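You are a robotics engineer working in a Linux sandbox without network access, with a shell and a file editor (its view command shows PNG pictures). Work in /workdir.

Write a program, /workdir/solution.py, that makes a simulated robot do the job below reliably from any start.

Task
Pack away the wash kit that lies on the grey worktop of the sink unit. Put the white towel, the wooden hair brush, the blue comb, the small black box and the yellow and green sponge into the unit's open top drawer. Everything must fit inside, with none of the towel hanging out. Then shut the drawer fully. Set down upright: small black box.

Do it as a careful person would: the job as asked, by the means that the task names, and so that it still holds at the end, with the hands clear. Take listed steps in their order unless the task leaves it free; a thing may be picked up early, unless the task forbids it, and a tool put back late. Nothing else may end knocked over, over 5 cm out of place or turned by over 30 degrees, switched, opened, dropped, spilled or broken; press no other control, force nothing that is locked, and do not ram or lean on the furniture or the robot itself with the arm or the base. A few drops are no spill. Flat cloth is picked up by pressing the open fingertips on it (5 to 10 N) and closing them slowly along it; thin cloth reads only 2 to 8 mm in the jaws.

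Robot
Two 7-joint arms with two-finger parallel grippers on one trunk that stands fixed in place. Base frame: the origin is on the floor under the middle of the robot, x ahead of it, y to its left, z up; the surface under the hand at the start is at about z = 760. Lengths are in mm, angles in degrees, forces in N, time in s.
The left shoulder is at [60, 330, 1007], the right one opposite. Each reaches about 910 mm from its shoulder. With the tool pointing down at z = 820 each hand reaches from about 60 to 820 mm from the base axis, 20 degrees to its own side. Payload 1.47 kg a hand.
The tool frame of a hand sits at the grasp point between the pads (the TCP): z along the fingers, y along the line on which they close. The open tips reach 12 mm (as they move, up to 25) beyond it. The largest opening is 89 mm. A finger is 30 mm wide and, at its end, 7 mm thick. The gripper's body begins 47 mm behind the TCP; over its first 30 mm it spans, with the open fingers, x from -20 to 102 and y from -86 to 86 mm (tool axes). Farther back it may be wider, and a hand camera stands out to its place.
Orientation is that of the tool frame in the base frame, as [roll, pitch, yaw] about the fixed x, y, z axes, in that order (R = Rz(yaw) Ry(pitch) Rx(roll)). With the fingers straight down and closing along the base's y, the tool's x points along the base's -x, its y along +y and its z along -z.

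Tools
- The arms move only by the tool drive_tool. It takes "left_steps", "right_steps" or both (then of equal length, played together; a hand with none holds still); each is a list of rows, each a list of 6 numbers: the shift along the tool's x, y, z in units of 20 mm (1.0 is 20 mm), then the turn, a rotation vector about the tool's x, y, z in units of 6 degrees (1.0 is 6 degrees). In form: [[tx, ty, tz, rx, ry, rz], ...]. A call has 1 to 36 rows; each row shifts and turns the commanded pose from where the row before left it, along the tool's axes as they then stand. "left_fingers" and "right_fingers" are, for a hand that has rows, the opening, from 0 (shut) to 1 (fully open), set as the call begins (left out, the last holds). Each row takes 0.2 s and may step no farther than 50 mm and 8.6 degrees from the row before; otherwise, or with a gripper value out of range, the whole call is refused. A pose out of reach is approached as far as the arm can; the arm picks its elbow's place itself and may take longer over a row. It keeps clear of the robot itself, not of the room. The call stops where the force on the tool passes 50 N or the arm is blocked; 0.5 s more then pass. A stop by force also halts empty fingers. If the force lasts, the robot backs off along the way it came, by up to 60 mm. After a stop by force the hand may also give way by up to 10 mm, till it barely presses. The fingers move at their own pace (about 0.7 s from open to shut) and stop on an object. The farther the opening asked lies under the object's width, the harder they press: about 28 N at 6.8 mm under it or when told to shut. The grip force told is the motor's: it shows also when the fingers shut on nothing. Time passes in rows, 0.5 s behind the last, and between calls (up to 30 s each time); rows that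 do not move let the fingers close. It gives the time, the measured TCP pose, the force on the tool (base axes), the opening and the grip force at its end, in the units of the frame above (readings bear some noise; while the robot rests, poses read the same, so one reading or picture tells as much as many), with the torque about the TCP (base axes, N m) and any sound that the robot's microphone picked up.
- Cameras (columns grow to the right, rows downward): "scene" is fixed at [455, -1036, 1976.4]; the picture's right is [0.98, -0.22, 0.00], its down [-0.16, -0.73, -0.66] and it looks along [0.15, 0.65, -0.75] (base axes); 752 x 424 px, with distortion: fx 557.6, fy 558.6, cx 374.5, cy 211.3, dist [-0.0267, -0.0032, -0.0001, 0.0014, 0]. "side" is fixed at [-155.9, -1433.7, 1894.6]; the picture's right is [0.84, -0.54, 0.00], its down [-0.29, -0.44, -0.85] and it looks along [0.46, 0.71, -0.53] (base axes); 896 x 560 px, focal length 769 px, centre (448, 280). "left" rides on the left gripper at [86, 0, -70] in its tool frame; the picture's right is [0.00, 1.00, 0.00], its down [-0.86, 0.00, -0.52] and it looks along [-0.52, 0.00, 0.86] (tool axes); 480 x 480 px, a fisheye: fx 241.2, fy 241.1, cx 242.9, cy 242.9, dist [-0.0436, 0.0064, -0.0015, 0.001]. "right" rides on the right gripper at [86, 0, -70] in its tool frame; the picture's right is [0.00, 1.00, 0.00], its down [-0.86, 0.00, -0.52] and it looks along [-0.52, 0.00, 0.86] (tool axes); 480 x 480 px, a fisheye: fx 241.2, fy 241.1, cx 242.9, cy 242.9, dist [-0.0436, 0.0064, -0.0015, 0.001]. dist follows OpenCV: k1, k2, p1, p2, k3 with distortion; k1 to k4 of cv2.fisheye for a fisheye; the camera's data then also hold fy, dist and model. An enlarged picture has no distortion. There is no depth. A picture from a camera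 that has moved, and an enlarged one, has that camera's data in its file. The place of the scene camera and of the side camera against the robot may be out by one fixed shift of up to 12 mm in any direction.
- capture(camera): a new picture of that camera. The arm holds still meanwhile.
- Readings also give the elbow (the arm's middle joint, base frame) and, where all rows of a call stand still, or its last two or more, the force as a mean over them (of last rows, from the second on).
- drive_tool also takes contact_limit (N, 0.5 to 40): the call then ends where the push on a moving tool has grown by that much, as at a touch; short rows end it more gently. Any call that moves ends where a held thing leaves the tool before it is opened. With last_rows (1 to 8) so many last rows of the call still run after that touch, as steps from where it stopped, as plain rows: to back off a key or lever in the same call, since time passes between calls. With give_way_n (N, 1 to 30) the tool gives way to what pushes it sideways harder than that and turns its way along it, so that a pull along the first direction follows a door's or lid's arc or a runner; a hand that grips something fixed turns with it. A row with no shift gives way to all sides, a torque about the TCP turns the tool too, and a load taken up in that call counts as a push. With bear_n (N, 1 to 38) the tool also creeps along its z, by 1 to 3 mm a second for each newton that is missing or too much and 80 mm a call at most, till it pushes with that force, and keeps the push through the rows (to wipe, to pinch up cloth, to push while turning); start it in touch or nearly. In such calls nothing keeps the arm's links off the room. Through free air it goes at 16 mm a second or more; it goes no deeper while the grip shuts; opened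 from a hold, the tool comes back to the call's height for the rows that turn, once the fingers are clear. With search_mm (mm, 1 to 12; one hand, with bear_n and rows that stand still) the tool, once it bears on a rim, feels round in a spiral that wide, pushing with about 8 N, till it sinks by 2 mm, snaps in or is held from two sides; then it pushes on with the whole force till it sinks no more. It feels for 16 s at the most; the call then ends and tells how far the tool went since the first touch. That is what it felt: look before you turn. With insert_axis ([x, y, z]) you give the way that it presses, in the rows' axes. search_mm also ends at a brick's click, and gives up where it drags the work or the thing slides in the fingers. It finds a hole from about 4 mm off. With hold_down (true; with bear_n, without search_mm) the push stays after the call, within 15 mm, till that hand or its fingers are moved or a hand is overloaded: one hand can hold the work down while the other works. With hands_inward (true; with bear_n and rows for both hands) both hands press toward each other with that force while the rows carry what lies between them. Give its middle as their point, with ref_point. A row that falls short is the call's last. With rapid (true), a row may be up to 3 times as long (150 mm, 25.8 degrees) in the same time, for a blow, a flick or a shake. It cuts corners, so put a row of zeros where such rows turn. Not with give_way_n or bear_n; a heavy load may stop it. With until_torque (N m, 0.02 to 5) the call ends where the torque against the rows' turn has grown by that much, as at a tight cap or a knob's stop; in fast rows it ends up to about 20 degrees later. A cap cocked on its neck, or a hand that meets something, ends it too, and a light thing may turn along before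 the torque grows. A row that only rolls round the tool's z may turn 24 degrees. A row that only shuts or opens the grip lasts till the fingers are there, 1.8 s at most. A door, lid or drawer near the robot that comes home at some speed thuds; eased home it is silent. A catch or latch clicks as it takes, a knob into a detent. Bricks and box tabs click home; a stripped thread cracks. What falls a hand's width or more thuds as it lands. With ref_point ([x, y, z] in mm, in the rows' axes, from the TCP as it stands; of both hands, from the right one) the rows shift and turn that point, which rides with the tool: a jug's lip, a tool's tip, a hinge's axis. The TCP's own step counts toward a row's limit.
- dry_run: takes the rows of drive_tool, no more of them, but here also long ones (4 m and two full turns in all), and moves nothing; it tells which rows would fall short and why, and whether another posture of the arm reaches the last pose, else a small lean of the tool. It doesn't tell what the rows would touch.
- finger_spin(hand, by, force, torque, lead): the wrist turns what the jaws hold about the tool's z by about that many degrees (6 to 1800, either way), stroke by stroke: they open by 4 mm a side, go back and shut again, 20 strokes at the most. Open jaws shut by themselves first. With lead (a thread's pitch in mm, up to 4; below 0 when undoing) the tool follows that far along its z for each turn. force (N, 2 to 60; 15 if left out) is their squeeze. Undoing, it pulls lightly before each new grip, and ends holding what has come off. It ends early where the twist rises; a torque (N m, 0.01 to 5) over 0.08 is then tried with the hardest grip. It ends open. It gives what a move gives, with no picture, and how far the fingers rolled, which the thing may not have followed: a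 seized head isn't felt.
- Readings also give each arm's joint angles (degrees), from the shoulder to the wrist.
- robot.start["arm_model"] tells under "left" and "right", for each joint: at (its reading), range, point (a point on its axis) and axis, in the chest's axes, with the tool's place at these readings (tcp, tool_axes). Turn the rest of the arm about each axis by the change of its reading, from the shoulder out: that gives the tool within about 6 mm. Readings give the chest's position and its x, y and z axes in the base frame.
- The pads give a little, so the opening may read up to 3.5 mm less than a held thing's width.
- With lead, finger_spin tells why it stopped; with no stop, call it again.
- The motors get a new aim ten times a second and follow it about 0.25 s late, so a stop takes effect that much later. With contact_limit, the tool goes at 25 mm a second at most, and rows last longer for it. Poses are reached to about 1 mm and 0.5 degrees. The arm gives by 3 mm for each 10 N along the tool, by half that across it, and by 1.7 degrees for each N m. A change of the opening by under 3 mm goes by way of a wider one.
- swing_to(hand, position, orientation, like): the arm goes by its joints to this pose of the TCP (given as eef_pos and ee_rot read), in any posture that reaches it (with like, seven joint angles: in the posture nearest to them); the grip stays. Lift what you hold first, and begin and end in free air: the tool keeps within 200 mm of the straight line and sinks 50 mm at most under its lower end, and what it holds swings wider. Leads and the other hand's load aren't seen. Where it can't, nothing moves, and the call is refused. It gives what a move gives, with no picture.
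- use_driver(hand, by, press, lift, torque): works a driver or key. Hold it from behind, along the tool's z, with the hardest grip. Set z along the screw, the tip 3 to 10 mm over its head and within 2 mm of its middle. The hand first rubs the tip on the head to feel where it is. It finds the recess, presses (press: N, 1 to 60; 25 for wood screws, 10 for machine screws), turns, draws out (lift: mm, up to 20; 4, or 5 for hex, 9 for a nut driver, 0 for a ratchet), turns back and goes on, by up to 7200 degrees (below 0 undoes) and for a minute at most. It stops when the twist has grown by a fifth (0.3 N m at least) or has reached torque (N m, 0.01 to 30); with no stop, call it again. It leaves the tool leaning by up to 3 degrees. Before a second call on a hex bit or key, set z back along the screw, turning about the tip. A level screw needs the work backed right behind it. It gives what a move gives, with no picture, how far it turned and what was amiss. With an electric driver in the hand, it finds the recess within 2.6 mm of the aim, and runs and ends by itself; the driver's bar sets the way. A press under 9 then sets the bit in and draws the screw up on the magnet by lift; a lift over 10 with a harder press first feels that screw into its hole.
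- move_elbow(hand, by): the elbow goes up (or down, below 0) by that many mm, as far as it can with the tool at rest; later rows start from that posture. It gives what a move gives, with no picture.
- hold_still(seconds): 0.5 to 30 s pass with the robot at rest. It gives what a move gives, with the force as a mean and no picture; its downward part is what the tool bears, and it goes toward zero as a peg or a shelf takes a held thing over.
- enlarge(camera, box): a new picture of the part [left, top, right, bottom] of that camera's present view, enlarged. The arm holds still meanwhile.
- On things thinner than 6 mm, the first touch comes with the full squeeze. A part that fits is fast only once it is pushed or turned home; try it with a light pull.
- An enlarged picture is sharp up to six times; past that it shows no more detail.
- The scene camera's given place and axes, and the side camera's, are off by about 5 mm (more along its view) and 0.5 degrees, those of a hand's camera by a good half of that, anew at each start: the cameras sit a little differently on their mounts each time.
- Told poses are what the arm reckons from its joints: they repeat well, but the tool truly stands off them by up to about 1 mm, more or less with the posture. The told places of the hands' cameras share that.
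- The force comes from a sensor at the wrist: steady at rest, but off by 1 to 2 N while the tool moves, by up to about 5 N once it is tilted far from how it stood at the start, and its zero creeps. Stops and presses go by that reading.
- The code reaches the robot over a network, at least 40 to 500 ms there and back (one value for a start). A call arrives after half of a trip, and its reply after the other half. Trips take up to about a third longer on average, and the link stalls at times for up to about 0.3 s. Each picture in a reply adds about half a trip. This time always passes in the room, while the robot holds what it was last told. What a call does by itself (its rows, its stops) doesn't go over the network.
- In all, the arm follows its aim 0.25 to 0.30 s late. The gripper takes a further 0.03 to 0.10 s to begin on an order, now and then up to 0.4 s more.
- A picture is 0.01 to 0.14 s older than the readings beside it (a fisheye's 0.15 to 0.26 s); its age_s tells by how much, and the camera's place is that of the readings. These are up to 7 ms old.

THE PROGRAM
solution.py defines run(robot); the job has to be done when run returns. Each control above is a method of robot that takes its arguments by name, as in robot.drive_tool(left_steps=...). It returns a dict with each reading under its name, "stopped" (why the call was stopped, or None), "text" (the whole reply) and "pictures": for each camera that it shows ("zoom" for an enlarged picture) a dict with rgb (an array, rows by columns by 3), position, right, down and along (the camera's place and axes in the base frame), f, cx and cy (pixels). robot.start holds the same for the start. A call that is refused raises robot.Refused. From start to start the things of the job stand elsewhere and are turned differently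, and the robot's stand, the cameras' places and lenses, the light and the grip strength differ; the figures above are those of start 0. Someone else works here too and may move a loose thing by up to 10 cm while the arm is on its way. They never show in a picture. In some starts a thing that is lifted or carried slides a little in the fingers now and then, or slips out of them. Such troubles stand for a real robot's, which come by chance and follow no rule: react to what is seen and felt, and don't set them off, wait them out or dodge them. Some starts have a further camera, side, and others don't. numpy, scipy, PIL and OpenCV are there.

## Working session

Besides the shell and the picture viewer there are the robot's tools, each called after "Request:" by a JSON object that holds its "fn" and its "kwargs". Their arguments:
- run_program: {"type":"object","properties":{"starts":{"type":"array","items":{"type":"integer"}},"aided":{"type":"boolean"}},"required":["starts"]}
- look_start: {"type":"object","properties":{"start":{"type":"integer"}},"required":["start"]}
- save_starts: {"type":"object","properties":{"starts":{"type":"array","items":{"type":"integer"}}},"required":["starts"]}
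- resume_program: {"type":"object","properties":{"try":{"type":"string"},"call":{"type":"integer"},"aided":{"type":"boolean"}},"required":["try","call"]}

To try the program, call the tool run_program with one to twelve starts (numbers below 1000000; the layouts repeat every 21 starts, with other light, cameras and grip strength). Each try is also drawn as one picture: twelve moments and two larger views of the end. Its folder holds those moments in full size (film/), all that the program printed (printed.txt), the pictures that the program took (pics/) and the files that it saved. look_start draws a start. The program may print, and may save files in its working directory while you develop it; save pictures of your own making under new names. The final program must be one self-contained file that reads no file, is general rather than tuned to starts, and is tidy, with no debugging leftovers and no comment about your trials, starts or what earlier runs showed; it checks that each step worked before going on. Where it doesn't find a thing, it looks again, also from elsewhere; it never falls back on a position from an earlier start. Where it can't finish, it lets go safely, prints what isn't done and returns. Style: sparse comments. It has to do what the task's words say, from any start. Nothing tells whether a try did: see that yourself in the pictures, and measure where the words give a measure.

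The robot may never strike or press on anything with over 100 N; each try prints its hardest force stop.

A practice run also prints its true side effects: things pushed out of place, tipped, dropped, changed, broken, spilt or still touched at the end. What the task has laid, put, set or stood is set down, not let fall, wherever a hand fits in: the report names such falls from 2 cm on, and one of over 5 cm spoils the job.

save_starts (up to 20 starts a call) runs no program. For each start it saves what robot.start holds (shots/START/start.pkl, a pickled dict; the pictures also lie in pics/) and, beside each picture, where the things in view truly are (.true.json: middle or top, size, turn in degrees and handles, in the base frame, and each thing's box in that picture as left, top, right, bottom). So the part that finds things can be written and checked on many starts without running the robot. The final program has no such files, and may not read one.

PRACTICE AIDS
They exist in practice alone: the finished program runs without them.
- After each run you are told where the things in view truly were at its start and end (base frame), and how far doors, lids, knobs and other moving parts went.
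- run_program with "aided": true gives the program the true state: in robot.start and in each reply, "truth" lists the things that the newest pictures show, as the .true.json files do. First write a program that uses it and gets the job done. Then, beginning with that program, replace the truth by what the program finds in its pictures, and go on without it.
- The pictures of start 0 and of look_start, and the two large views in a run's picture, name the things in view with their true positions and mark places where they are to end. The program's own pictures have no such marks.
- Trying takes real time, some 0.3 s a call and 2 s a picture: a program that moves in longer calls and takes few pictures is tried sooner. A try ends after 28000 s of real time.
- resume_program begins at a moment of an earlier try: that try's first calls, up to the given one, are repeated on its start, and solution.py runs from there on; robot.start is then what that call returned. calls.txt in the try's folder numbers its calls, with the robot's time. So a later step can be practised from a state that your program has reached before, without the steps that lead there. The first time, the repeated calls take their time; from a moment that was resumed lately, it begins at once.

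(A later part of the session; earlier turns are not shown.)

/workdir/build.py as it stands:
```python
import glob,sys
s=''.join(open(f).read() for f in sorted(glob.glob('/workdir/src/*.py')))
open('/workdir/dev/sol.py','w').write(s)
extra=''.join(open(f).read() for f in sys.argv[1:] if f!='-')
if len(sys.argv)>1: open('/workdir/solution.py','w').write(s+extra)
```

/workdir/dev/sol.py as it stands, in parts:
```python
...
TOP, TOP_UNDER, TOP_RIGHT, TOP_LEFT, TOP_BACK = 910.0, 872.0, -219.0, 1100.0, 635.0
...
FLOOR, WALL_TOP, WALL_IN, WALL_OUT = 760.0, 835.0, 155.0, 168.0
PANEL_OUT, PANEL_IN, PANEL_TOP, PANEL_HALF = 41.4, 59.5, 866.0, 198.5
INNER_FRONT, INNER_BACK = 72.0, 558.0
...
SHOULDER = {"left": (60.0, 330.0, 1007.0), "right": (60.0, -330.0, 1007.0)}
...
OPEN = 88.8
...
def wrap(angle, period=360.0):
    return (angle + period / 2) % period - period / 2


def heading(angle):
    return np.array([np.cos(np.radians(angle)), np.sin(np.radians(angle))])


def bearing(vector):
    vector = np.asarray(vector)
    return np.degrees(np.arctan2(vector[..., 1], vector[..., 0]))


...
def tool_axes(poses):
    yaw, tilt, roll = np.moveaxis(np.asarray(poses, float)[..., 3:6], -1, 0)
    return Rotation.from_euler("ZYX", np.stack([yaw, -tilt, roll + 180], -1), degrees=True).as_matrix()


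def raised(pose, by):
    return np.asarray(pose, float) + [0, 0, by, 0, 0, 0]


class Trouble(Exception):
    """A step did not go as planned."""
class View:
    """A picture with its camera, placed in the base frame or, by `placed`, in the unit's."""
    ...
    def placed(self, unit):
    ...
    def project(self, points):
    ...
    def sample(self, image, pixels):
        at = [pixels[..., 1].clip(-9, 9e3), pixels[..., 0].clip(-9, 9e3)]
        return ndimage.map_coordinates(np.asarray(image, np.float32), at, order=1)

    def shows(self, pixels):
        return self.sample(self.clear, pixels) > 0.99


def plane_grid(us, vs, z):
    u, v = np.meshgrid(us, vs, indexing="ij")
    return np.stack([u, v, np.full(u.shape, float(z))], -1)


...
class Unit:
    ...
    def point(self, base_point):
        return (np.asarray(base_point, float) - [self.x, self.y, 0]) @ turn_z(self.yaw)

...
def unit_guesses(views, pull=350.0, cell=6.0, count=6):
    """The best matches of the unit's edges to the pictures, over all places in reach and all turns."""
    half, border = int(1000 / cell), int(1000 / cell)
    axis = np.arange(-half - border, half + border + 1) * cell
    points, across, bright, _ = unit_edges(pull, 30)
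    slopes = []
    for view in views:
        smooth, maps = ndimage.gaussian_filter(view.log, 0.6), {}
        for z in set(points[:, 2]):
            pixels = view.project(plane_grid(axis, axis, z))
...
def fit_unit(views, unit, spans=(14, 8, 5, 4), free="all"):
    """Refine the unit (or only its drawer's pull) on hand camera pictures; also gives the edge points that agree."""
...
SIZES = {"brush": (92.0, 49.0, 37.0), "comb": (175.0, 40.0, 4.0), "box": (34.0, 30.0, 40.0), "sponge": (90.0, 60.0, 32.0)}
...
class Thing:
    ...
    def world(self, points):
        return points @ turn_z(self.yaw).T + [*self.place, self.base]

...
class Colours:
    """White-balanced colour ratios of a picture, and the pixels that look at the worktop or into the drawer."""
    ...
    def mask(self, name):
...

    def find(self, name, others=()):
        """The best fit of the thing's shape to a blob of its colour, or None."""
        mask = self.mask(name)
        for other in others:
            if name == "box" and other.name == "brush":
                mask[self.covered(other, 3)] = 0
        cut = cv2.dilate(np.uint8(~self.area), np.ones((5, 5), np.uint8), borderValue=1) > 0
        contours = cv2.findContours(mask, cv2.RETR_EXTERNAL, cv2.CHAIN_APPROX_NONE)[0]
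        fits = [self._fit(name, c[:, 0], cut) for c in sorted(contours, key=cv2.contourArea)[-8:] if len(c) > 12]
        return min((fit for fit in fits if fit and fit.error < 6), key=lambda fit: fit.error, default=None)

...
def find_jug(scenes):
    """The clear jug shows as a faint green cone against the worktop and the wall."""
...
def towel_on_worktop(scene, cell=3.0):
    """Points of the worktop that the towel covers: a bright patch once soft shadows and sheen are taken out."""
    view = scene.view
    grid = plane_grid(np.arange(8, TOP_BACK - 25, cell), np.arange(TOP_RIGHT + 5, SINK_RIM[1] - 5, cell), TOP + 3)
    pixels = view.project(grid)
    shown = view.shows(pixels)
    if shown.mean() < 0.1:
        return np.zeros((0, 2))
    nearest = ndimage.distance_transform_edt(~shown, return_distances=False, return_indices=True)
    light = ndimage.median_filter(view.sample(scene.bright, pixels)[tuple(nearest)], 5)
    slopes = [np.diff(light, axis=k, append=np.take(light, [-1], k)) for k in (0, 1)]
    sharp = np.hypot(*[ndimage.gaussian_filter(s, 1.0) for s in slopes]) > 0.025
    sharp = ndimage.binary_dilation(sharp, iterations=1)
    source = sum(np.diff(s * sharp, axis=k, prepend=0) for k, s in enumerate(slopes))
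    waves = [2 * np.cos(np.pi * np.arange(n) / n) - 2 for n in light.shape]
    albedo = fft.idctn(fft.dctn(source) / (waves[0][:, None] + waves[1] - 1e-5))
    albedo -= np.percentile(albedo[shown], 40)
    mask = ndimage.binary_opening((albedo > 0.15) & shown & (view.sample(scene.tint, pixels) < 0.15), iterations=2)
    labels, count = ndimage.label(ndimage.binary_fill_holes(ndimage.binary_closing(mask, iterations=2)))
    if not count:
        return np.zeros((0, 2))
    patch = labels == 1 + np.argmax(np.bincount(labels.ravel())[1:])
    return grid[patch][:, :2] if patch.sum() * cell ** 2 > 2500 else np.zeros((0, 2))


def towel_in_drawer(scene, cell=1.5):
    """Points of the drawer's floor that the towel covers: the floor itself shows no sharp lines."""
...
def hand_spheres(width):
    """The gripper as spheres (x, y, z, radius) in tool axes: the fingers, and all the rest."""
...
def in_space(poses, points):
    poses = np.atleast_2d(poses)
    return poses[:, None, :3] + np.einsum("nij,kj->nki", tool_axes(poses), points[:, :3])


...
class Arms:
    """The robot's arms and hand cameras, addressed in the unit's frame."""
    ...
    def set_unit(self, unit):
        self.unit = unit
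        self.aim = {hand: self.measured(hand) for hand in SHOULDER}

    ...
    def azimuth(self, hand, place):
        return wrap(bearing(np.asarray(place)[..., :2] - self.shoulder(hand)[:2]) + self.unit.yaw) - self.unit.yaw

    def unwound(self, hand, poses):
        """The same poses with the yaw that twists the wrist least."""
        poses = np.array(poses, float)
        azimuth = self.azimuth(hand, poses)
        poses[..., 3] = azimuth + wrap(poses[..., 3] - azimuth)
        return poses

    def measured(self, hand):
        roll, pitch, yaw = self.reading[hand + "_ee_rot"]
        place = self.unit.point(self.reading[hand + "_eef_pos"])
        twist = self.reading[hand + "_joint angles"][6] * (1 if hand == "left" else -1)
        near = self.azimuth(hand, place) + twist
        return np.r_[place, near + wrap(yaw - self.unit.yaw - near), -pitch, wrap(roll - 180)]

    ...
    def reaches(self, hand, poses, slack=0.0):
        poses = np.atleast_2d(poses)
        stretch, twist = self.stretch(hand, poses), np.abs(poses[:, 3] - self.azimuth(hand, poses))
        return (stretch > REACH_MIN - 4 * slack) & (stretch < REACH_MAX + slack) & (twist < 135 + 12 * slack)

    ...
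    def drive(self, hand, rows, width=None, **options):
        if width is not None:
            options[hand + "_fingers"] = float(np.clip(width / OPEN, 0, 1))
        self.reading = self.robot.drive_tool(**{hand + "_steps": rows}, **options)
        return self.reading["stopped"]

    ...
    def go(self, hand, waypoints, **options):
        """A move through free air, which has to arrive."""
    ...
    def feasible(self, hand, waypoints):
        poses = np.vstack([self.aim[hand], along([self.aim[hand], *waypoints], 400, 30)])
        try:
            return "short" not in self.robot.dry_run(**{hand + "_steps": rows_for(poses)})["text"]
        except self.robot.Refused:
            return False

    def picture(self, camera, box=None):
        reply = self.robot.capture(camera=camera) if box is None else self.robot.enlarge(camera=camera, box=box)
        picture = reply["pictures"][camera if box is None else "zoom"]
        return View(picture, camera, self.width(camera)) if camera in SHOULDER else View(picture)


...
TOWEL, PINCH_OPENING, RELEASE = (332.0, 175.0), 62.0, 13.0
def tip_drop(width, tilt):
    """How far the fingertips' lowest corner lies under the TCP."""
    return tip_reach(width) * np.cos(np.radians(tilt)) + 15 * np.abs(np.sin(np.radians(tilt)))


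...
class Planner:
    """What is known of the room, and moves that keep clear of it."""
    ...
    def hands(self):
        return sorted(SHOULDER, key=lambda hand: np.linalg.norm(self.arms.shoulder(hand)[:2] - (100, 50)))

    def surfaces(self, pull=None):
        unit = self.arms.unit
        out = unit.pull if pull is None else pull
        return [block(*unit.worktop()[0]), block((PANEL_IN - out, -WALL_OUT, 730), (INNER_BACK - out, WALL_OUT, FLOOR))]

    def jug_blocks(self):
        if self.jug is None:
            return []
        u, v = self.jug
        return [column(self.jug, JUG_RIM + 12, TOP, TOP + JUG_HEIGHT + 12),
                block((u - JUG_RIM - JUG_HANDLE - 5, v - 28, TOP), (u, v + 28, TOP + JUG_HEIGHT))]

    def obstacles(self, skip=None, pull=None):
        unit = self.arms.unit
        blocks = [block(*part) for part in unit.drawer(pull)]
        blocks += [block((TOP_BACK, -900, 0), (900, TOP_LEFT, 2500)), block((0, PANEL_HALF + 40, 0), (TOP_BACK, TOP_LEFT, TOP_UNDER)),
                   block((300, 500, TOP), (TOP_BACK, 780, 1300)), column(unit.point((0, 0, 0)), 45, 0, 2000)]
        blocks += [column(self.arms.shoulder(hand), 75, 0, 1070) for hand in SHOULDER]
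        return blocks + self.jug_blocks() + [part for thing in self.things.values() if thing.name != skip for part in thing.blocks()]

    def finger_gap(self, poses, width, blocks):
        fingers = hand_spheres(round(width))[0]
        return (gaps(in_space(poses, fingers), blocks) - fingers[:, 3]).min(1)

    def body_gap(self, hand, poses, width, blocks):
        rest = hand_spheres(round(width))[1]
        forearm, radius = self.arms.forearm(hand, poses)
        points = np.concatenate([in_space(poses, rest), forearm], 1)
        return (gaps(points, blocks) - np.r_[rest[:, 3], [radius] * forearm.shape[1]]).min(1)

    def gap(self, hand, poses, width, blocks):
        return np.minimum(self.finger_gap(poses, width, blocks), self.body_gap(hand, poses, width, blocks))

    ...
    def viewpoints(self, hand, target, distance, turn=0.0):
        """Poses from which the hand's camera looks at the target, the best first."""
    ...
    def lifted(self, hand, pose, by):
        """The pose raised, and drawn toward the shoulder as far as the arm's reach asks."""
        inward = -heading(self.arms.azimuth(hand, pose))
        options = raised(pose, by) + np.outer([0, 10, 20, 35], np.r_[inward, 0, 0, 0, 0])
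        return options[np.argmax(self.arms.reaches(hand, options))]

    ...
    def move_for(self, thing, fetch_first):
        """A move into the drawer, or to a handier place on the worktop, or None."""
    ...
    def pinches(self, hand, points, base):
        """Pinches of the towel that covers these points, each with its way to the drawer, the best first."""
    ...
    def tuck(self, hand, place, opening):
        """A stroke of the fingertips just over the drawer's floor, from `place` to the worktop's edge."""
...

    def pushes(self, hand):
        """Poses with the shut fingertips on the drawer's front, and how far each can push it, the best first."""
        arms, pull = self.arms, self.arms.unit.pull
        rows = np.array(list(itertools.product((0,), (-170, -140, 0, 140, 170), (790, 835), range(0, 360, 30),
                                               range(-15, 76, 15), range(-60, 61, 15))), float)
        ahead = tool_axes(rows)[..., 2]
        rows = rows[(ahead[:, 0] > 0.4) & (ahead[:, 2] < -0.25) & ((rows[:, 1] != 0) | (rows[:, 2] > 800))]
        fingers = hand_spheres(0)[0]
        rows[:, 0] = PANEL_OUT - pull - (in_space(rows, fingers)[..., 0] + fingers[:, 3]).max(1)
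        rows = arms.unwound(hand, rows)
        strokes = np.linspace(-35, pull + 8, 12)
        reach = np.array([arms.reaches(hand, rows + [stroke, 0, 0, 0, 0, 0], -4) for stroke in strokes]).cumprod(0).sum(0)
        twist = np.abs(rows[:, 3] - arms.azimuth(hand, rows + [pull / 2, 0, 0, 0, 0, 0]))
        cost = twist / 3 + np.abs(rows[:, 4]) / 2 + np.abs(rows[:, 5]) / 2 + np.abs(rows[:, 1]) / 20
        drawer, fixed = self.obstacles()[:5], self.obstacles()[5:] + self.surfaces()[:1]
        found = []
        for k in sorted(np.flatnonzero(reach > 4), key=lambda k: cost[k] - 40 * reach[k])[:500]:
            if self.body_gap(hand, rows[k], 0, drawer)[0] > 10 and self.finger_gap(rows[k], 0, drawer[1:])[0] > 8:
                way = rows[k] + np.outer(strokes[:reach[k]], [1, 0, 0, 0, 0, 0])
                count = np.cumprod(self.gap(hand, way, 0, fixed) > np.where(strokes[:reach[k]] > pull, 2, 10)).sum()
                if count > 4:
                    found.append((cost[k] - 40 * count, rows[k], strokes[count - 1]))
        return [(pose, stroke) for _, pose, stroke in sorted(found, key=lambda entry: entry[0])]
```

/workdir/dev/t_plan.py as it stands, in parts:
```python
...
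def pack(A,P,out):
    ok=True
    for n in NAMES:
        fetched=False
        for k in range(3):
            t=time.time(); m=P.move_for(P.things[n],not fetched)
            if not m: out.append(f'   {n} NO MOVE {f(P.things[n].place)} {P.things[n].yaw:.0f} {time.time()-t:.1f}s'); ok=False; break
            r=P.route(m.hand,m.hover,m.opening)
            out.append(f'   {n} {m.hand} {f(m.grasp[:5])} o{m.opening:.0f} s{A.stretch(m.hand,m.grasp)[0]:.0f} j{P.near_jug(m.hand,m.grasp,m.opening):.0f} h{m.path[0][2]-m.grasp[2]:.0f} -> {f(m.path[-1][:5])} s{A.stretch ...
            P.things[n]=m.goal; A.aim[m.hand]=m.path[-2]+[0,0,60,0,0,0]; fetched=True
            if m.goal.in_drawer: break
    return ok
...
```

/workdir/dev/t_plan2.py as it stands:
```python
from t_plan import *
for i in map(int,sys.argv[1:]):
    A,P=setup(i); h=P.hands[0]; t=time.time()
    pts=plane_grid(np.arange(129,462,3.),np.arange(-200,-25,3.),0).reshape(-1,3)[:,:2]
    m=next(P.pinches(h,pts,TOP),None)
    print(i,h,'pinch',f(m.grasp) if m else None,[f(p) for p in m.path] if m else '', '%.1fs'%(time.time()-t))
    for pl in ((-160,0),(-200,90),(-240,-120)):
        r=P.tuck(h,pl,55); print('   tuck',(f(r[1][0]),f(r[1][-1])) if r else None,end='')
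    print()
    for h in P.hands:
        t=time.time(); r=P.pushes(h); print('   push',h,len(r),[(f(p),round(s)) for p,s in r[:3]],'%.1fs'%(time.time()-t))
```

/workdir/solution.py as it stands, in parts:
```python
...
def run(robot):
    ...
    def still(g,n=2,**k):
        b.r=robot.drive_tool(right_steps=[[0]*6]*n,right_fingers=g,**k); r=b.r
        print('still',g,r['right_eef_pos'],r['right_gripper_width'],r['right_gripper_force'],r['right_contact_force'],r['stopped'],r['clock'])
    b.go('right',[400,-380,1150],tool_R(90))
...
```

```bash
cd /workdir && python3 - <<'EOF'
p='/workdir/src/60_plan.py'; s=open(p).read()
a=s.index("    def pushes(")
s=s[:a]+'''    def pushes(self, hand):
        """Poses with the shut fingertips on the drawer's front, and how far each can push it, the best first."""
        arms, pull = self.arms, self.arms.unit.pull
        rows = np.array(list(itertools.product((0,), (-165, -140, 0, 140, 165), (790, 825, 858), range(0, 360, 30),
                                               range(0, 76, 15), range(-75, 76, 15))), float)
        ahead = tool_axes(rows)[..., 2]
        rows = rows[(ahead[:, 0] > 0.4) & (ahead[:, 2] < -0.2) & ((rows[:, 1] != 0) | (rows[:, 2] > 830))]
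        fingers = hand_spheres(0)[0]
        rows[:, 0] = PANEL_OUT - pull - (in_space(rows, fingers)[..., 0] + fingers[:, 3]).max(1)
        rows = arms.unwound(hand, rows)
        strokes = np.linspace(-30, pull + 8, 12)
        reach = np.array([arms.reaches(hand, rows + [stroke, 0, 0, 0, 0, 0], -4) for stroke in strokes]).cumprod(0).sum(0)
        twist = np.abs(rows[:, 3] - arms.azimuth(hand, rows + [pull / 2, 0, 0, 0, 0, 0]))
        cost = twist / 3 + rows[:, 4] / 2 + np.abs(rows[:, 5]) + np.abs(rows[:, 1]) / 20
        drawer, fixed = self.obstacles()[:5], self.obstacles()[5:] + self.surfaces()[:1]
        found = []
        for k in sorted(np.flatnonzero(reach > 6), key=lambda k: cost[k]):
            if self.body_gap(hand, rows[k], 0, drawer)[0] > 10 and self.finger_gap(rows[k], 0, drawer[1:])[0] > 8:
                way = rows[k] + np.outer(strokes[:reach[k]], [1, 0, 0, 0, 0, 0])
                count = np.cumprod(self.gap(hand, way, 0, fixed) > np.interp(strokes[:reach[k]], [pull - 60, pull + 8], [30, 2])).sum()
                if count == len(strokes) or count > 6 and pull > 200:
                    found.append((cost[k] - 6 * count, rows[k], strokes[count - 1]))
        return [(pose, stroke) for _, pose, stroke in sorted(found, key=lambda entry: entry[0])]
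'''
open(p,'w').write(s)
p='/workdir/src/40_things.py'; s=open(p).read()
s=s.replace('''    def find(self, name''','''    def confirms(self, thing):
        """Whether the thing's top still shows its colour where it is expected."""
        half = np.array(thing.size[:2]) / 2 - 7
        pixels = self.view.project(thing.world(plane_grid(*[np.linspace(-h, h, 9) for h in half], thing.size[2])))
        shown = self.view.shows(pixels)
        return shown.sum() < 10 or self.view.sample(self.mask(thing.name), pixels)[shown].mean() > 0.6

    def find(self, name''')
open(p,'w').write(s)
EOF
cat > src/70_job.py <<'EOF'


NAMES = {"towel": "the towel", "brush": "the hair brush", "comb": "the comb", "box": "the black box", "sponge": "the sponge"}


class Job:
    def __init__(self, robot):
        self.arms = Arms(robot)
        self.plan = Planner(self.arms)
        self.hand, self.packed, self.shut = None, set(), False
        self.towel = np.zeros((0, 2))

    def reach(self, hand, pose, width=OPEN):
        """Bring the empty hand to the pose, with the other one out of the way."""
        if self.hand not in (None, hand):
            self.park(self.hand)
        self.hand = hand
        route = self.plan.route(hand, pose, max(width, self.arms.width(hand)))
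        log("reach", hand, pose, route and len(route))  #dbg
        if route:
            self.arms.go(hand, route, width=width)
        return bool(route)

    def park(self, hand):
        route = self.plan.route(hand, self.plan.park(hand), OPEN)
        log("park", hand, route and len(route))  #dbg
        if not route:
            raise Trouble(f"no way to draw back the {hand} arm")
        self.arms.go(hand, route)

    def look_from(self, target, distance, turn=0.0):
        for hand in self.plan.hands:
            for pose in itertools.islice(self.plan.viewpoints(hand, np.array(target, float), distance, turn), 4):
                if self.reach(hand, pose):
                    return self.arms.picture(hand)
        raise Trouble("no place to look from")

    def scene(self, view):
        return Colours(view.placed(self.arms.unit), self.arms.unit)

    def note(self, scene):
        """Update what is known of the things from this picture; gives those that it shows."""
        things, seen = self.plan.things, {}
        for name in SIZES:
            thing, old = scene.find(name, things.values()), things.get(name)
            if thing and thing.error < 4.8:
                seen[name] = thing
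                if not old or thing.error < old.error + 0.5 or np.linalg.norm(thing.place - old.place) > 6 * thing.error:
                    things[name] = thing
        log_seen(self, seen)  #dbg
        return seen

    def find_unit(self):
        robot = self.arms.robot
        views = [View(picture, name if name in SHOULDER else None) for name, picture in robot.start["pictures"].items()]
        for _ in range(3):
            for guess in unit_guesses(views):
                unit, agree, share = fit_unit([view for view in views if view.hand], guess)
                log("unit", [unit.x, unit.y, unit.yaw, unit.pull], agree, share * 100)  #dbg
                if share > 0.7 and agree > 50:
                    self.arms.set_unit(unit)
                    return views
            for hand, way in (("left", -1), ("right", 1)):
                self.arms.drive(hand, [[0, 0, 0, 0, 0, way]] * 8 + [[0] * 6] * 2)
                views.append(self.arms.picture(hand))
        raise Trouble("the sink unit was not found")

    def survey(self):
        views = self.find_unit()
        self.plan.jug = find_jug([self.scene(view) for view in views])[0]
        self.park(self.plan.hands[1])
        spots = [(self.drawer_middle(), 390, 0), ((220, 200, TOP), 380, 25), ((280, -60, TOP), 380, -25)]
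        views += [self.look_from(*spot) for spot in spots]
        unit, agree, share = fit_unit([view for view in views if view.hand], self.arms.unit, (8, 5, 4))
        log("unit", [unit.x, unit.y, unit.yaw, unit.pull], agree, share * 100, unit.mounts[self.hand] * 10)  #dbg
        self.arms.set_unit(unit)
        scenes = [self.scene(view) for view in views]
        self.plan.jug = find_jug(scenes)[0]
        log("jug", self.plan.jug, find_jug(scenes)[1] * 1000, [find_jug([s])[0] for s in scenes[-2:]])  #dbg
        for scene in scenes[-3:]:
            self.note(scene)
        self.towel = towel_on_worktop(scenes[-1])

    def drawer_middle(self):
        return (INNER_FRONT - self.arms.unit.pull) / 2, 0, FLOOR + 20

    def search(self, name):
        """Look for a thing from one place after another."""
        spots = [((180, 120, TOP), 360, 0), (self.drawer_middle(), 330, 0), ((300, 220, TOP), 280, -25), ((280, -60, TOP), 300, 25),
                 ((90, 250, TOP), 260, 25), ((90, -60, TOP), 260, -25), (self.drawer_middle(), 300, 45)]
        for spot in spots:
            if name in self.note(self.scene(self.look_from(*spot))):
                return self.plan.things[name]
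        return None

    def close_look(self, hand, thing):
        """The thing as the hand's camera sees it from where it is, or None."""
        view = self.arms.picture(hand)
        seen = self.note(self.scene(view)).get(thing.name)
        if thing.name == "box":
            middle = (seen or thing).world(np.array([0, 0, 20]))
            col, row = view.placed(self.arms.unit).project(middle).clip(80, np.array(view.size) - 81).astype(int).tolist()
            seen = self.note(self.scene(self.arms.picture(hand, [col - 80, row - 80, col + 80, row + 80]))).get("box", seen)
        if seen:
            self.plan.things[thing.name] = seen
        return seen

    def lower(self, hand, pose, beyond, limit):
        """Go straight down to the pose and a little beyond, until something is touched; gives the height over the pose."""
        stopped = None
        if self.arms.aim[hand][2] > pose[2] + 14:
            stopped = self.arms.move(hand, [raised(pose, 12)], step=5, contact_limit=limit)
        if not stopped:
            stopped = self.arms.move(hand, [raised(pose, -beyond)], step=2.5, contact_limit=limit)
        log("lower", self.arms.aim[hand][2] - pose[2], self.arms.force(hand), self.arms.width(hand), (stopped or "")[:70])  #dbg
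        return self.arms.aim[hand][2] - pose[2], bool(stopped)

    def back_off(self, hand, move):
        self.arms.fingers(hand, move.opening)
        self.arms.go(hand, [move.hover])

    def approach(self, move):
        """Bring the open fingers down round the thing; false if they meet something on the way."""
        hand, near = move.hand, move.grasp + (move.hover - move.grasp) * 0.14
        self.arms.go(hand, [move.hover], width=move.opening)
        if self.arms.move(hand, [near], step=5, contact_limit=4):
            log("approach stopped", self.arms.aim[hand] - move.grasp, self.arms.force(hand))  #dbg
            return False
        return True

    def pinch(self, move):
        hand = move.hand
        if not self.approach(move) and self.arms.aim[hand][2] > move.grasp[2] + 70:
            return False
        self.lower(hand, np.r_[self.arms.aim[hand][:2], move.grasp[2:]], 10, 3)
        self.arms.fingers(hand, move.opening, 3, bear_n=7)
        for width in (49, 36, 22, 9, 0):
            self.arms.fingers(hand, width, 2, bear_n=7)
        self.arms.fingers(hand, 0, 2)
        log("pinched", self.arms.measured(hand), self.arms.width(hand) * 10, self.arms.force(hand))  #dbg
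        return 1.2 < self.arms.width(hand) < 24

    def carry_towel(self, move):
        hand = move.hand
        self.arms.aim[hand] = self.arms.measured(hand)
        stopped = self.arms.move(hand, move.path[:3], step=22)
        if not stopped and self.arms.width(hand) > 1.2:
            self.arms.fingers(hand, None, 4)
            stopped = self.arms.move(hand, move.path[3:], step=18)
        log("towel carried", self.arms.measured(hand), self.arms.width(hand) * 10, self.arms.force(hand), stopped)  #dbg
        self.arms.fingers(hand, 44)
        if self.arms.aim[hand][2] < TOP:
            self.arms.go(hand, [move.path[3], raised(move.path[3], 70)], step=25)

    def move_towel(self, points, base):
        hand = self.plan.hands[0]
        for move in itertools.islice(self.plan.pinches(hand, points, base), 6):
            if self.reach(hand, move.hover, move.opening):
                break
        else:
            raise Trouble("the towel is out of reach")
        log("pinch", move.grasp, move.path[1])  #dbg
        if base == TOP:
            seen = towel_on_worktop(self.scene(self.arms.picture(hand)))
            pads = in_space(move.grasp, np.array([[-8, y * move.opening / 2, 20] for y in (-1, 0, 1)]))[0, :, :2]
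            log("towel near", len(seen) * 9 / 1000, len(seen) and cKDTree(seen).query(pads)[0])  #dbg
            if not len(seen) or cKDTree(seen).query(pads)[0].max() > 6:
                return
        if self.pinch(move):
            self.carry_towel(move)
        else:
            self.back_off(hand, move)

    def tuck_towel(self):
        """Push the towel to the drawer's rear, to leave bare floor for the rest; false if it isn't in the drawer."""
        found = False
        for stroke in range(5):
            self.look_from(self.drawer_middle(), 390)
            heap = self.plan.heap = towel_in_drawer(self.scene(self.arms.picture(self.hand, [110, 110, 370, 370])))
            log("heap", len(heap) * 20 / 1000, len(heap) and [heap.min(0), heap.max(0)])  #dbg
            found |= len(heap) > 0
            ahead = heap[heap[:, 0] < -68]
            if len(ahead) < 12 or stroke == 4:
                break
            way = self.plan.tuck(self.hand, (ahead[:, 0].min() - 15, np.average(ahead[:, 1], weights=-60 - ahead[:, 0])), 56)
            if not way or not self.reach(self.hand, way[0], 56):
                break
            above, steps, back = way
            self.arms.go(self.hand, [raised(steps[0], 70)])
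            if self.lower(self.hand, steps[0], 0, 4)[0] < 10:
                stopped = self.arms.move(self.hand, steps[[2, 4, 6]], step=10)
                log("tucked", self.arms.measured(self.hand), self.arms.force(self.hand), stopped)  #dbg
                self.arms.go(self.hand, [back])
            self.arms.go(self.hand, [raised(self.arms.aim[self.hand], 120)])
        return found

    def pack_towel(self):
        for attempt in range(6):
            if len(self.towel):
                self.move_towel(self.towel, TOP)
            middle = self.towel.mean(0) if len(self.towel) else (200, 100 * (-1) ** attempt)
            self.towel = towel_on_worktop(self.scene(self.look_from((*np.multiply(middle, 0.8), TOP), 400)))
            log("towel left", len(self.towel) * 9 / 1000)  #dbg
            if not len(self.towel) and self.tuck_towel():
                return True
        return False

    def grip(self, move, thing):
        """Close on the thing; false if it isn't there or isn't held as planned."""
        hand, arms = move.hand, self.arms
        if not self.approach(move):
            return False
        if thing.name == "comb":
            arms.go(hand, [raised(move.grasp, 4)])
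            height, touched = self.lower(hand, raised(move.grasp, -3), 6, 3)
            if not touched or height > 3:
                return False
            arms.go(hand, [raised(arms.aim[hand], tip_drop(move.width, move.grasp[4]) - tip_drop(move.opening, move.grasp[4]))])
        elif arms.move(hand, [move.grasp], step=4, contact_limit=4):
            return False
        if not self.scene(arms.picture(hand)).confirms(thing):
            log("not confirmed")  #dbg
            return False
        arms.fingers(hand, move.width - 16 if thing.name == "sponge" else 0)
        log("grip", thing.name, arms.measured(hand) - move.grasp, arms.width(hand), arms.reading[hand + "_gripper_force"], arms.force(hand))  #dbg
        return self.holds(move, thing)

    def holds(self, move, thing):
        width, force = self.arms.width(move.hand), self.arms.reading[move.hand + "_gripper_force"]
        return force > 2 and (thing.name == "sponge" or -7 < width - move.width < 14)

    def set_down(self, move, thing):
        """Carry the thing to its goal and let go once it rests there; false if it was lost or found no rest."""
        hand, arms, goal = move.hand, self.arms, move.path[-1]
        over = [raised(goal, PANEL_TOP + 12 - FLOOR)] if move.goal.in_drawer else []
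        stopped = arms.move(hand, move.path[:1], step=12) or arms.move(hand, move.path[1:-1] + over, step=25)
        log("carried", arms.measured(hand), arms.width(hand), arms.reading[hand + "_gripper_force"], arms.force(hand), stopped)  #dbg
        height = np.inf
        if self.holds(move, thing):
            for limit in (5, 12):
                height, touched = self.lower(hand, goal, 8, limit)
                if height < 12:
                    break
        held = self.holds(move, thing)
        arms.fingers(hand, min(move.width + RELEASE, OPEN))
        arms.go(hand, [self.plan.lifted(hand, arms.aim[hand], 100 if arms.aim[hand][2] < TOP + 60 else 30)], step=20)
        return held and height < 20

    def pack(self, name):
        things, fetched = self.plan.things, False
        for _ in range(9):
            thing = things.get(name) or self.search(name)
            move = thing and self.plan.move_for(thing, not fetched)
            if not move or not self.reach(move.hand, move.hover, move.opening):
                log("no move", name)  #dbg
                return False
            seen = self.close_look(move.hand, thing)
            if not seen:
                del things[name]
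                continue
            move = self.plan.move_for(seen, not fetched)
            if not move or np.linalg.norm(seen.place - thing.place) > 30 or not self.reach(move.hand, move.hover, move.opening):
                continue
            log("move", name, move.grasp, move.opening, move.path[-1])  #dbg
            if not self.grip(move, seen):
                self.back_off(move.hand, move)
                continue
            rested = self.set_down(move, seen)
            things[name] = move.goal
            seen = self.close_look(move.hand, move.goal)
            if not seen:
                del things[name]
            elif rested and seen.in_drawer and (seen.upright or name != "box"):
                return True
            fetched |= rested
        return False

    def push_drawer(self):
        """One stroke on the drawer's front; true once it has met its stop."""
        arms, unit = self.arms, self.arms.unit
        options = ((hand, pose, stroke) for hand in self.plan.hands for pose, stroke in self.plan.pushes(hand)[:12])
        for hand, pose, stroke in options:
            before, end = pose - [30, 0, 0, 0, 0, 0], pose + [stroke, 0, 0, 0, 0, 0]
            route = self.plan.route(hand, before, OPEN / 2)
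            if route and arms.feasible(hand, route + [end]) and self.reach(hand, before, 0):
                break
        else:
            raise Trouble("no way to push the drawer")
        log("push", hand, pose, stroke, arms.reading[hand + "_joint angles"])  #dbg
        home = pose[0] + unit.pull
        stopped = arms.move(hand, [np.r_[min(end[0], home - 15), end[1:]]], step=5, contact_limit=28)
        log("pushed", arms.measured(hand), arms.force(hand), stopped)  #dbg
        if not stopped and end[0] > home:
            stopped = arms.move(hand, [end], step=2, contact_limit=14)
        unit.pull = min(unit.pull, home - arms.measured(hand)[0])
        log("pushed", unit.pull * 10, arms.force(hand), arms.reading["text"][-300:])  #dbg
        arms.go(hand, [arms.aim[hand] - [55, 0, 0, 0, 0, 0]], step=20)
        return bool(stopped) and unit.pull < 6

    def work(self):
        self.survey()
        if self.pack_towel():
            self.packed.add("towel")
        for name in list(SIZES) * 2:
            if name not in self.packed and self.pack(name):
                self.packed.add(name)
        if len(self.packed) == len(NAMES):
            self.plan.things.clear()
            self.shut = any(self.push_drawer() for _ in range(4))
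        self.park(self.hand)


def run(robot):
    job = Job(robot)
    log_start(job)  #dbg
    try:
        job.work()
    except (Trouble, robot.Refused) as trouble:
        print("Stopped:", trouble)
    missing = [f"{words} is not packed" for name, words in NAMES.items() if name not in job.packed]
    missing += [] if job.shut else ["the drawer is not shut"]
    print("Not done: " + "; ".join(missing) if missing else "The wash kit is packed and the drawer is shut.")
EOF
cat > dev/debug.py <<'EOF'


import pickle as _pickle
_JOB = None
def _fmt(x):
    if isinstance(x, (float, np.floating)): return "%.0f" % x if abs(x) >= 10 else "%.1f" % x
    if isinstance(x, (list, tuple, np.ndarray)): return "(" + " ".join(_fmt(y) for y in x) + ")"
    return str(x)
def log(*a):
    print("%5.1f" % _JOB.arms.reading.get("clock", 0), *map(_fmt, a))
_PICS = []
def log_start(job):
    global _JOB
    _JOB = job
    take = job.arms.picture
    def picture(camera, box=None):
        view = take(camera, box)
        u = job.arms.unit
        _PICS.append(dict(camera=camera, width=job.arms.width(camera) if camera in SHOULDER else None, clock=job.arms.reading.get("clock"),
                          unit=u and (u.x, u.y, u.yaw, u.pull, u.mounts), truth=getattr(job.arms, "shot", {}).get("truth")))
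        _pickle.dump(_PICS, open("pics.pkl", "wb"))
        return view
    job.arms.picture = picture
_NAMES = {'brush': 'wooden hair brush', 'comb': 'comb', 'box': 'small black box', 'sponge': 'sponge'}
def log_seen(job, seen):
    T = {t["name"]: t for t in getattr(job.arms, "shot", {}).get("truth") or []}
    out = []
    for n, f in seen.items():
        s = "%s%s%s e%.1f" % (n, _fmt([*f.place, f.yaw]), "" if f.upright else "!", f.error)
        t = T.get(_NAMES[n])
        if t:
            c = job.arms.unit.point(t["centre"])
            if n == "sponge":
                k = np.array(t["corners"])[:, :2]; y = bearing(max((k[1] - k[0], k[2] - k[1]), key=np.linalg.norm))
            else: y = t["yaw"] + (90 if n == "box" else 0)
            y -= job.arms.unit.yaw
            d = f.place - c[:2] - (45.5 * heading(y) if n == "brush" else 0)
            s += " d(%.0f %.0f %.0f)" % (*d, wrap(f.yaw - y, {"brush": 360, "box": 90}.get(n, 180)))
        out.append(s)
    log("seen#%d" % len(_PICS), " | ".join(out))
EOF
python3 - <<'EOF'
p='/workdir/src/50_arms.py'; s=open(p).read()
s=s.replace('''        picture = reply["pictures"]''','''        self.shot = reply  #dbg
        picture = reply["pictures"]''')
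open(p,'w').write(s)
open('/workdir/build.py','w').write('''import glob,sys
s=''.join(open(f).read() for f in sorted(glob.glob('/workdir/src/*.py')))
clean=''.join(l for l in s.splitlines(True) if not l.rstrip().endswith('#dbg'))
open('/workdir/dev/sol.py','w').write(clean)
if sys.argv[1:]==['final']: open('/workdir/solution.py','w').write(clean)
elif len(sys.argv)>1: open('/workdir/solution.py','w').write(s+open('/workdir/dev/debug.py').read()+''.join(open(f).read() for f in sys.argv[1:] if f!='-'))
''')
p='/workdir/dev/t_plan.py'; s=open(p).read()
s=s.replace("P.near_jug(m.hand,m.grasp,m.opening)","P.gap(m.hand,m.grasp,m.opening,P.jug_blocks())[0]")
open(p,'w').write(s)
p='/workdir/dev/t_plan2.py'; s=open(p).read()
s+='''    A.unit.pull=100
    for h in P.hands:
        t=time.time(); r=P.pushes(h); print('   push2',h,len(r),[(f(p),round(s)) for p,s in r[:3]],'%.1fs'%(time.time()-t))
'''
open(p,'w').write(s)
EOF
python3 build.py -; cd dev; python3 t_plan2.py 0 1 3 13 | grep push; python3 t_plan.py $(seq 0 20) | grep -E "box|NO|FETCH" | cut -c1-150
```

```text
   push right 142 [('(-335 -140 790 30 75 0)', 358), ('(-335 -140 825 30 75 0)', 358), ('(-333 -165 858 -30 15 30)', 252)] 0.3s
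   push left 0 [] 0.8s
   push2 right 88 [('(-87 -165 825 0 60 0)', 108), ('(-86 -140 790 0 75 0)', 108), ('(-86 -165 790 0 75 0)', 108)] 1.0s
   push2 left 72 [('(-85 140 790 -30 75 0)', 108), ('(-85 140 825 -30 75 0)', 108), ('(-87 140 825 -0 60 0)', 108)] 0.9s
   push left 70 [('(-327 0 858 -90 0 30)', 252), ('(-333 0 858 -30 30 0)', 252), ('(-330 0 858 -60 30 15)', 252)] 0.8s
   push right 277 [('(-334 -140 858 0 30 0)', 287), ('(-334 -165 858 0 30 0)', 287), ('(-334 -165 825 0 30 0)', 252)] 0.5s
   push2 left 95 [('(-85 140 790 -30 75 0)', 108), ('(-85 140 825 -30 75 0)', 108), ('(-87 140 825 0 60 0)', 108)] 1.1s
   push2 right 195 [('(-87 140 825 0 60 0)', 108), ('(-87 165 825 0 60 0)', 108), ('(-87 -140 825 0 60 0)', 108)] 2.1s
   push left 426 [('(-333 0 858 -30 30 0)', 252), ('(-330 0 858 -60 30 15)', 252), ('(-330 0 858 -60 0 30)', 252)] 0.7s
   push right 344 [('(-335 140 790 -30 45 0)', 182), ('(-335 140 825 -30 45 0)', 182), ('(-335 140 858 -30 45 0)', 182)] 0.5s
   push2 left 97 [('(-85 -140 825 -30 75 0)', 108), ('(-85 -165 825 -30 75 0)', 108), ('(-87 -140 825 0 60 0)', 108)] 1.0s
   push2 right 0 [] 0.1s
   push right 143 [('(-335 -140 790 30 75 0)', 358), ('(-335 -140 825 30 75 0)', 358), ('(-336 -165 825 30 60 0)', 323)] 0.3s
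   push left 32 [('(-333 140 858 -30 30 0)', 252), ('(-333 165 825 -30 30 0)', 252), ('(-333 165 858 -30 30 0)', 252)] 0.8s
   push2 right 207 [('(-87 140 825 0 60 0)', 108), ('(-87 165 825 0 60 0)', 108), ('(-87 -140 825 0 60 0)', 108)] 2.2s
   push2 left 66 [('(-85 140 790 -30 75 0)', 108), ('(-85 140 825 -30 75 0)', 108), ('(-87 140 825 0 60 0)', 108)] 0.9s
   box right (289 315 942 52 55) o60 s629 j43 h30 -> (65 20 942 0 55) s336 FETCH route 1 0.1s
   box right (75 20 941 -0 0) o60 s546 j43 h30 -> (-190 100 791 90 0) s255  route 1 0.1s
   sponge right (310 220 939 -27 55) o86 s635 j43 h30 -> (68 20 939 0 55) s339 FETCH route 1 0.2s
   brush left (410 106 945 19 40) o75 s628 j43 h30 -> (200 66 945 -90 40) s470 FETCH route 1 0.2s
   box left (370 218 943 -45 10) o60 s578 j15 h65 -> (-190 102 793 -90 10) s352  route 1 0.1s
   box left (217 311 941 -63 0) o60 s453 j43 h30 -> (-190 100 791 -90 0) s396  route 1 0.1s
   box left (56 271 941 -32 0) o60 s356 j43 h30 -> (-190 100 791 -90 0) s263  route 1 0.1s
   brush left (364 68 945 -97 35) o87 s623 j35 h65 -> (163 68 945 -40 35) s432 FETCH route 1 0.2s
   box left (328 271 945 63 20) o56 s568 j32 h65 -> (-190 104 795 -90 20) s311  route 1 0.1s
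   box left (130 84 941 -67 0) o56 s544 j43 h30 -> (-190 100 791 -90 0) s396  route 1 0.1s
   box left (403 122 945 22 40) o60 s619 j21 h30 -> (71 27 945 -60 40) s399 FETCH route 1 0.2s
   box left (75 20 941 -60 0) o60 s569 j43 h30 -> (-190 100 791 -90 0) s396  route 1 0.1s
   box left (260 237 941 -12 0) o56 s525 j39 h30 -> (-190 100 791 -90 0) s396  route 1 0.1s
   box left (378 125 944 -12 45) o72 s521 j7 h30 -> (72 3 944 -70 45) s406 FETCH route 1 0.3s
   box left (75 -5 941 -90 0) o60 s591 j43 h30 -> (-190 100 791 -90 0) s396  route 1 0.1s
   box left (166 316 941 -52 0) o56 s412 j43 h30 -> (-190 100 791 -90 0) s396  route 1 0.1s
   box left (295 336 941 -11 0) o60 s505 j39 h30 -> (-190 100 791 -90 0) s396  route 1 0.1s
   box left (292 253 944 -136 -15) o49 s528 j7 h30 -> (77 42 944 -60 -15) s619 FETCH route 1 0.9s
   box left (75 45 941 -60 0) o60 s548 j43 h30 -> (-190 100 791 -90 0) s396  route 1 0.1s
   box right (300 51 945 -11 35) o60 s622 j43 h30 -> (68 20 945 0 35) s392 FETCH route 1 0.1s
   box right (75 20 941 -0 0) o60 s546 j43 h30 -> (-190 100 791 90 0) s255  route 1 0.1s
   box right (240 8 944 40 45) o60 s626 j43 h30 -> (66 20 944 0 45) s408 FETCH route 1 0.1s
   box right (74 20 942 -0 5) o60 s570 j43 h30 -> (-190 99 792 90 5) s302  route 1 0.1s
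   box left (200 334 941 35 0) o60 s428 j36 h30 -> (-190 100 791 -90 0) s396  route 1 0.1s
   box left (186 60 941 -10 0) o56 s593 j43 h30 -> (-190 100 791 -90 0) s396  route 1 0.1s
   box left (157 117 941 -83 0) o60 s533 j43 h30 -> (-190 100 791 -90 0) s396  route 1 0.1s
   box left (387 140 944 -57 15) o56 s615 j10 h30 -> (-190 103 794 -90 15) s330  route 1 0.1s
   box left (161 225 941 -58 0) o60 s461 j43 h30 -> (-190 100 791 -90 0) s396  route 1 0.1s
   box right (194 287 945 -10 35) o60 s616 j43 h30 -> (68 20 945 -0 35) s441 FETCH route 1 0.1s
   box right (74 20 942 -0 5) o60 s570 j43 h30 -> (-190 99 792 90 5) s302  route 1 0.1s
   box left (195 309 941 -67 0) o60 s437 j33 h30 -> (-190 100 791 -90 0) s396  route 1 0.1s
```

```bash
cd /workdir && python3 build.py - && python3 -c "import ast;ast.parse(open('solution.py').read())" && wc -l solution.py src/*.py
```

```text
  1469 solution.py
    72 src/10_models.py
   105 src/20_camera.py
   141 src/30_unit.py
   214 src/40_things.py
    48 src/45_cloth.py
   185 src/50_arms.py
   342 src/60_plan.py
   322 src/70_job.py
  2898 total
```

Request:
{"fn": "run_program", "kwargs": {"starts": [2], "aided": true}}

```text
start 2: the program ran to its end; ended at 519 s after 356 calls; force stops 0; side effects: none; picture: runs/006_start2/film.png
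truly, at the start (base frame, mm): white neck towel middle [898.0, 196.0, 913.0], its own corners [[708.0, 151.0, 920.0], [826.0, 22.0, 913.0], [1072.0, 246.0, 920.0], [954.0, 374.0, 913.0]], 100% lying open; top wash unit drawer inside top [581.0, 43.0, 760.0], turned -45.0 degrees; wooden hair brush middle [784.0, 312.0, 928.0], turned -126.0 degrees; comb middle [588.0, 200.0, 912.0], turned 97.0 degrees; sponge middle [703.0, 416.0, 926.0]; small black box middle [539.0, 441.0, 930.0], turned 162.0 degrees; top wash unit drawer middle [535.0, -2.0, 780.0], slid to 350.0 (shut 0.0, open 475.0)
truly, at the end (base frame, mm): white neck towel middle [552.0, 26.0, 776.0], its own corners [[429.0, -2.0, 769.0], [554.0, -16.0, 763.0], [604.0, 46.0, 762.0], [493.0, 27.0, 762.0]], 35% lying open; top wash unit drawer inside top [581.0, 43.0, 760.0], turned -45.0 degrees; wooden hair brush middle [501.0, -101.0, 778.0], turned 133.0 degrees; comb middle [566.0, -51.0, 776.0], turned 135.0 degrees; sponge middle [455.0, 59.0, 785.0]; small black box middle [632.0, 75.0, 930.0], turned 165.0 degrees; top wash unit drawer middle [535.0, -2.0, 780.0], slid to 350.0 (shut 0.0, open 475.0); tap spout middle [495.0, 849.0, 1182.0], turned to 0.0 degrees (shut 0.0, open 60.0)
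truly, parts that move: top wash unit drawer slides from 0 (shut) to 475 (open) mm: 350 at the start, 350 to 350 on the way, 350 at the end; second wash unit drawer slides from 0 (shut) to 475 (open) mm: 0 at the start, 0 to 0 on the way, 0 at the end; tap lever turns from 0 (shut) to 40 (open) degrees: -0 at the start, -0 to -0 on the way, -0 at the end; tap spout turns from 0 (shut) to 60 (open) degrees: 0 at the start, 0 to 0 on the way, 0 at the end
nge(-118 103 84) e3.5 d(-4 4 -7)
455.0 reach left (156 149 1166 -50 31 0.0) 1
458.6 seen#83 
458.6 reach left (-144 37 1006 -84 31 0.0) 1
462.5 seen#84 brush(-188 -2.5 89) e3.7 d(4 -1 1) | comb(-112 -56 90) e2.0 d(1 1 -0) | box(22 -14 30) e1.3 d(-1 1 -0) | sponge(-113 101 91) e1.9 d(0 2 -0)
462.5 reach left (22 -14 1041 -60 0.0 0.0) 1
465.8 seen#85 brush(-194 -4.1 93) e4.2 d(-1 -2 5) | comb(-113 -55 96) e3.4 d(-1 2 6)
465.8 seen#86 comb(-127 -49 92) e2.7 d(-15 9 1) | sponge(-118 103 84) e3.4 d(-4 4 -7)
465.8 reach left (156 149 1166 -50 31 0.0) 1
469.5 seen#87 
469.5 reach left (-144 37 1006 -84 31 0.0) 1
473.1 seen#88 brush(-187 -2.4 449) e3.9 d(5 -1 1) | comb(-112 -56 270) e2.0 d(0 1 -1) | box(22 -14 30) e1.4 d(-1 1 0) | sponge(-114 101 92) e1.8 d(-0 2 0)
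473.1 reach left (22 -14 1041 -60 0.0 0.0) 1
476.5 seen#89 brush(-195 -3.4 93) e4.1 d(-3 -2 5) | comb(-113 -55 96) e3.1 d(-1 2 6)
476.5 seen#90 comb(-130 -47 92) e2.7 d(-18 10 2) | sponge(-118 103 85) e3.4 d(-4 4 -7)
476.5 reach left (156 149 1166 -50 31 0.0) 1
480.9 seen#91 
480.9 reach left (-144 37 1006 -84 31 0.0) 1
484.6 seen#92 brush(-188 -2.4 90) e3.8 d(5 -1 1) | comb(-112 -56 89) e2.0 d(0 1 -1) | box(22 -14 30) e1.4 d(-1 1 0) | sponge(-114 101 91) e1.7 d(-0 2 -0)
484.6 reach left (22 -14 1041 -60 0.0 0.0) 1
488.2 seen#93 brush(-195 -4.0 453) e4.3 d(-3 -2 5) | comb(-114 -55 96) e3.2 d(-2 2 6)
488.2 seen#94 comb(-133 -47 88) e4.2 d(-21 11 -2) | sponge(-117 103 85) e3.5 d(-4 4 -7)
488.2 reach left (156 149 1166 -50 31 0.0) 1
491.9 seen#95 
491.9 reach left (-144 37 1006 -84 31 0.0) 1
496.3 seen#96 brush(-188 -2.3 90) e3.6 d(4 -1 2) | comb(-112 -56 90) e1.9 d(0 1 -1) | box(23 -14 30) e1.3 d(-1 1 -0) | sponge(-113 101 91) e1.8 d(0 2 -0)
496.3 reach left (23 -14 1041 -60 0.0 0.0) 1
499.9 seen#97 brush(-194 -4.0 93) e4.5 d(-2 -2 5) | comb(-115 -55 96) e3.2 d(-2 2 6)
499.9 seen#98 comb(-124 -49 -86) e2.7 d(-12 8 4) | sponge(-118 103 84) e3.5 d(-4 4 -7)
499.9 reach left (156 149 1166 -50 31 0.0) 1
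504.3 seen#99 
504.3 reach left (-144 37 1006 -84 31 0.0) 1
508.8 seen#100 brush(-187 -2.3 450) e4.1 d(6 -1 1) | comb(-113 -59 91) e2.5 d(-1 -2 0) | box(23 -14 30) e1.4 d(-1 0 -0) | sponge(-114 101 92) e1.9 d(-0 2 0)
508.8 reach left (23 -14 1041 -60 0.0 0.0) 1
512.3 seen#101 brush(-194 -4.1 92) e4.2 d(-2 -2 4) | comb(-113 -55 96) e3.2 d(-0 2 6)
512.3 seen#102 comb(-124 -49 -86) e2.7 d(-12 8 4) | sponge(-118 103 84) e3.3 d(-4 4 -7)
512.3 park left 1
Not done: the black box is not packed; the drawer is not shut
```

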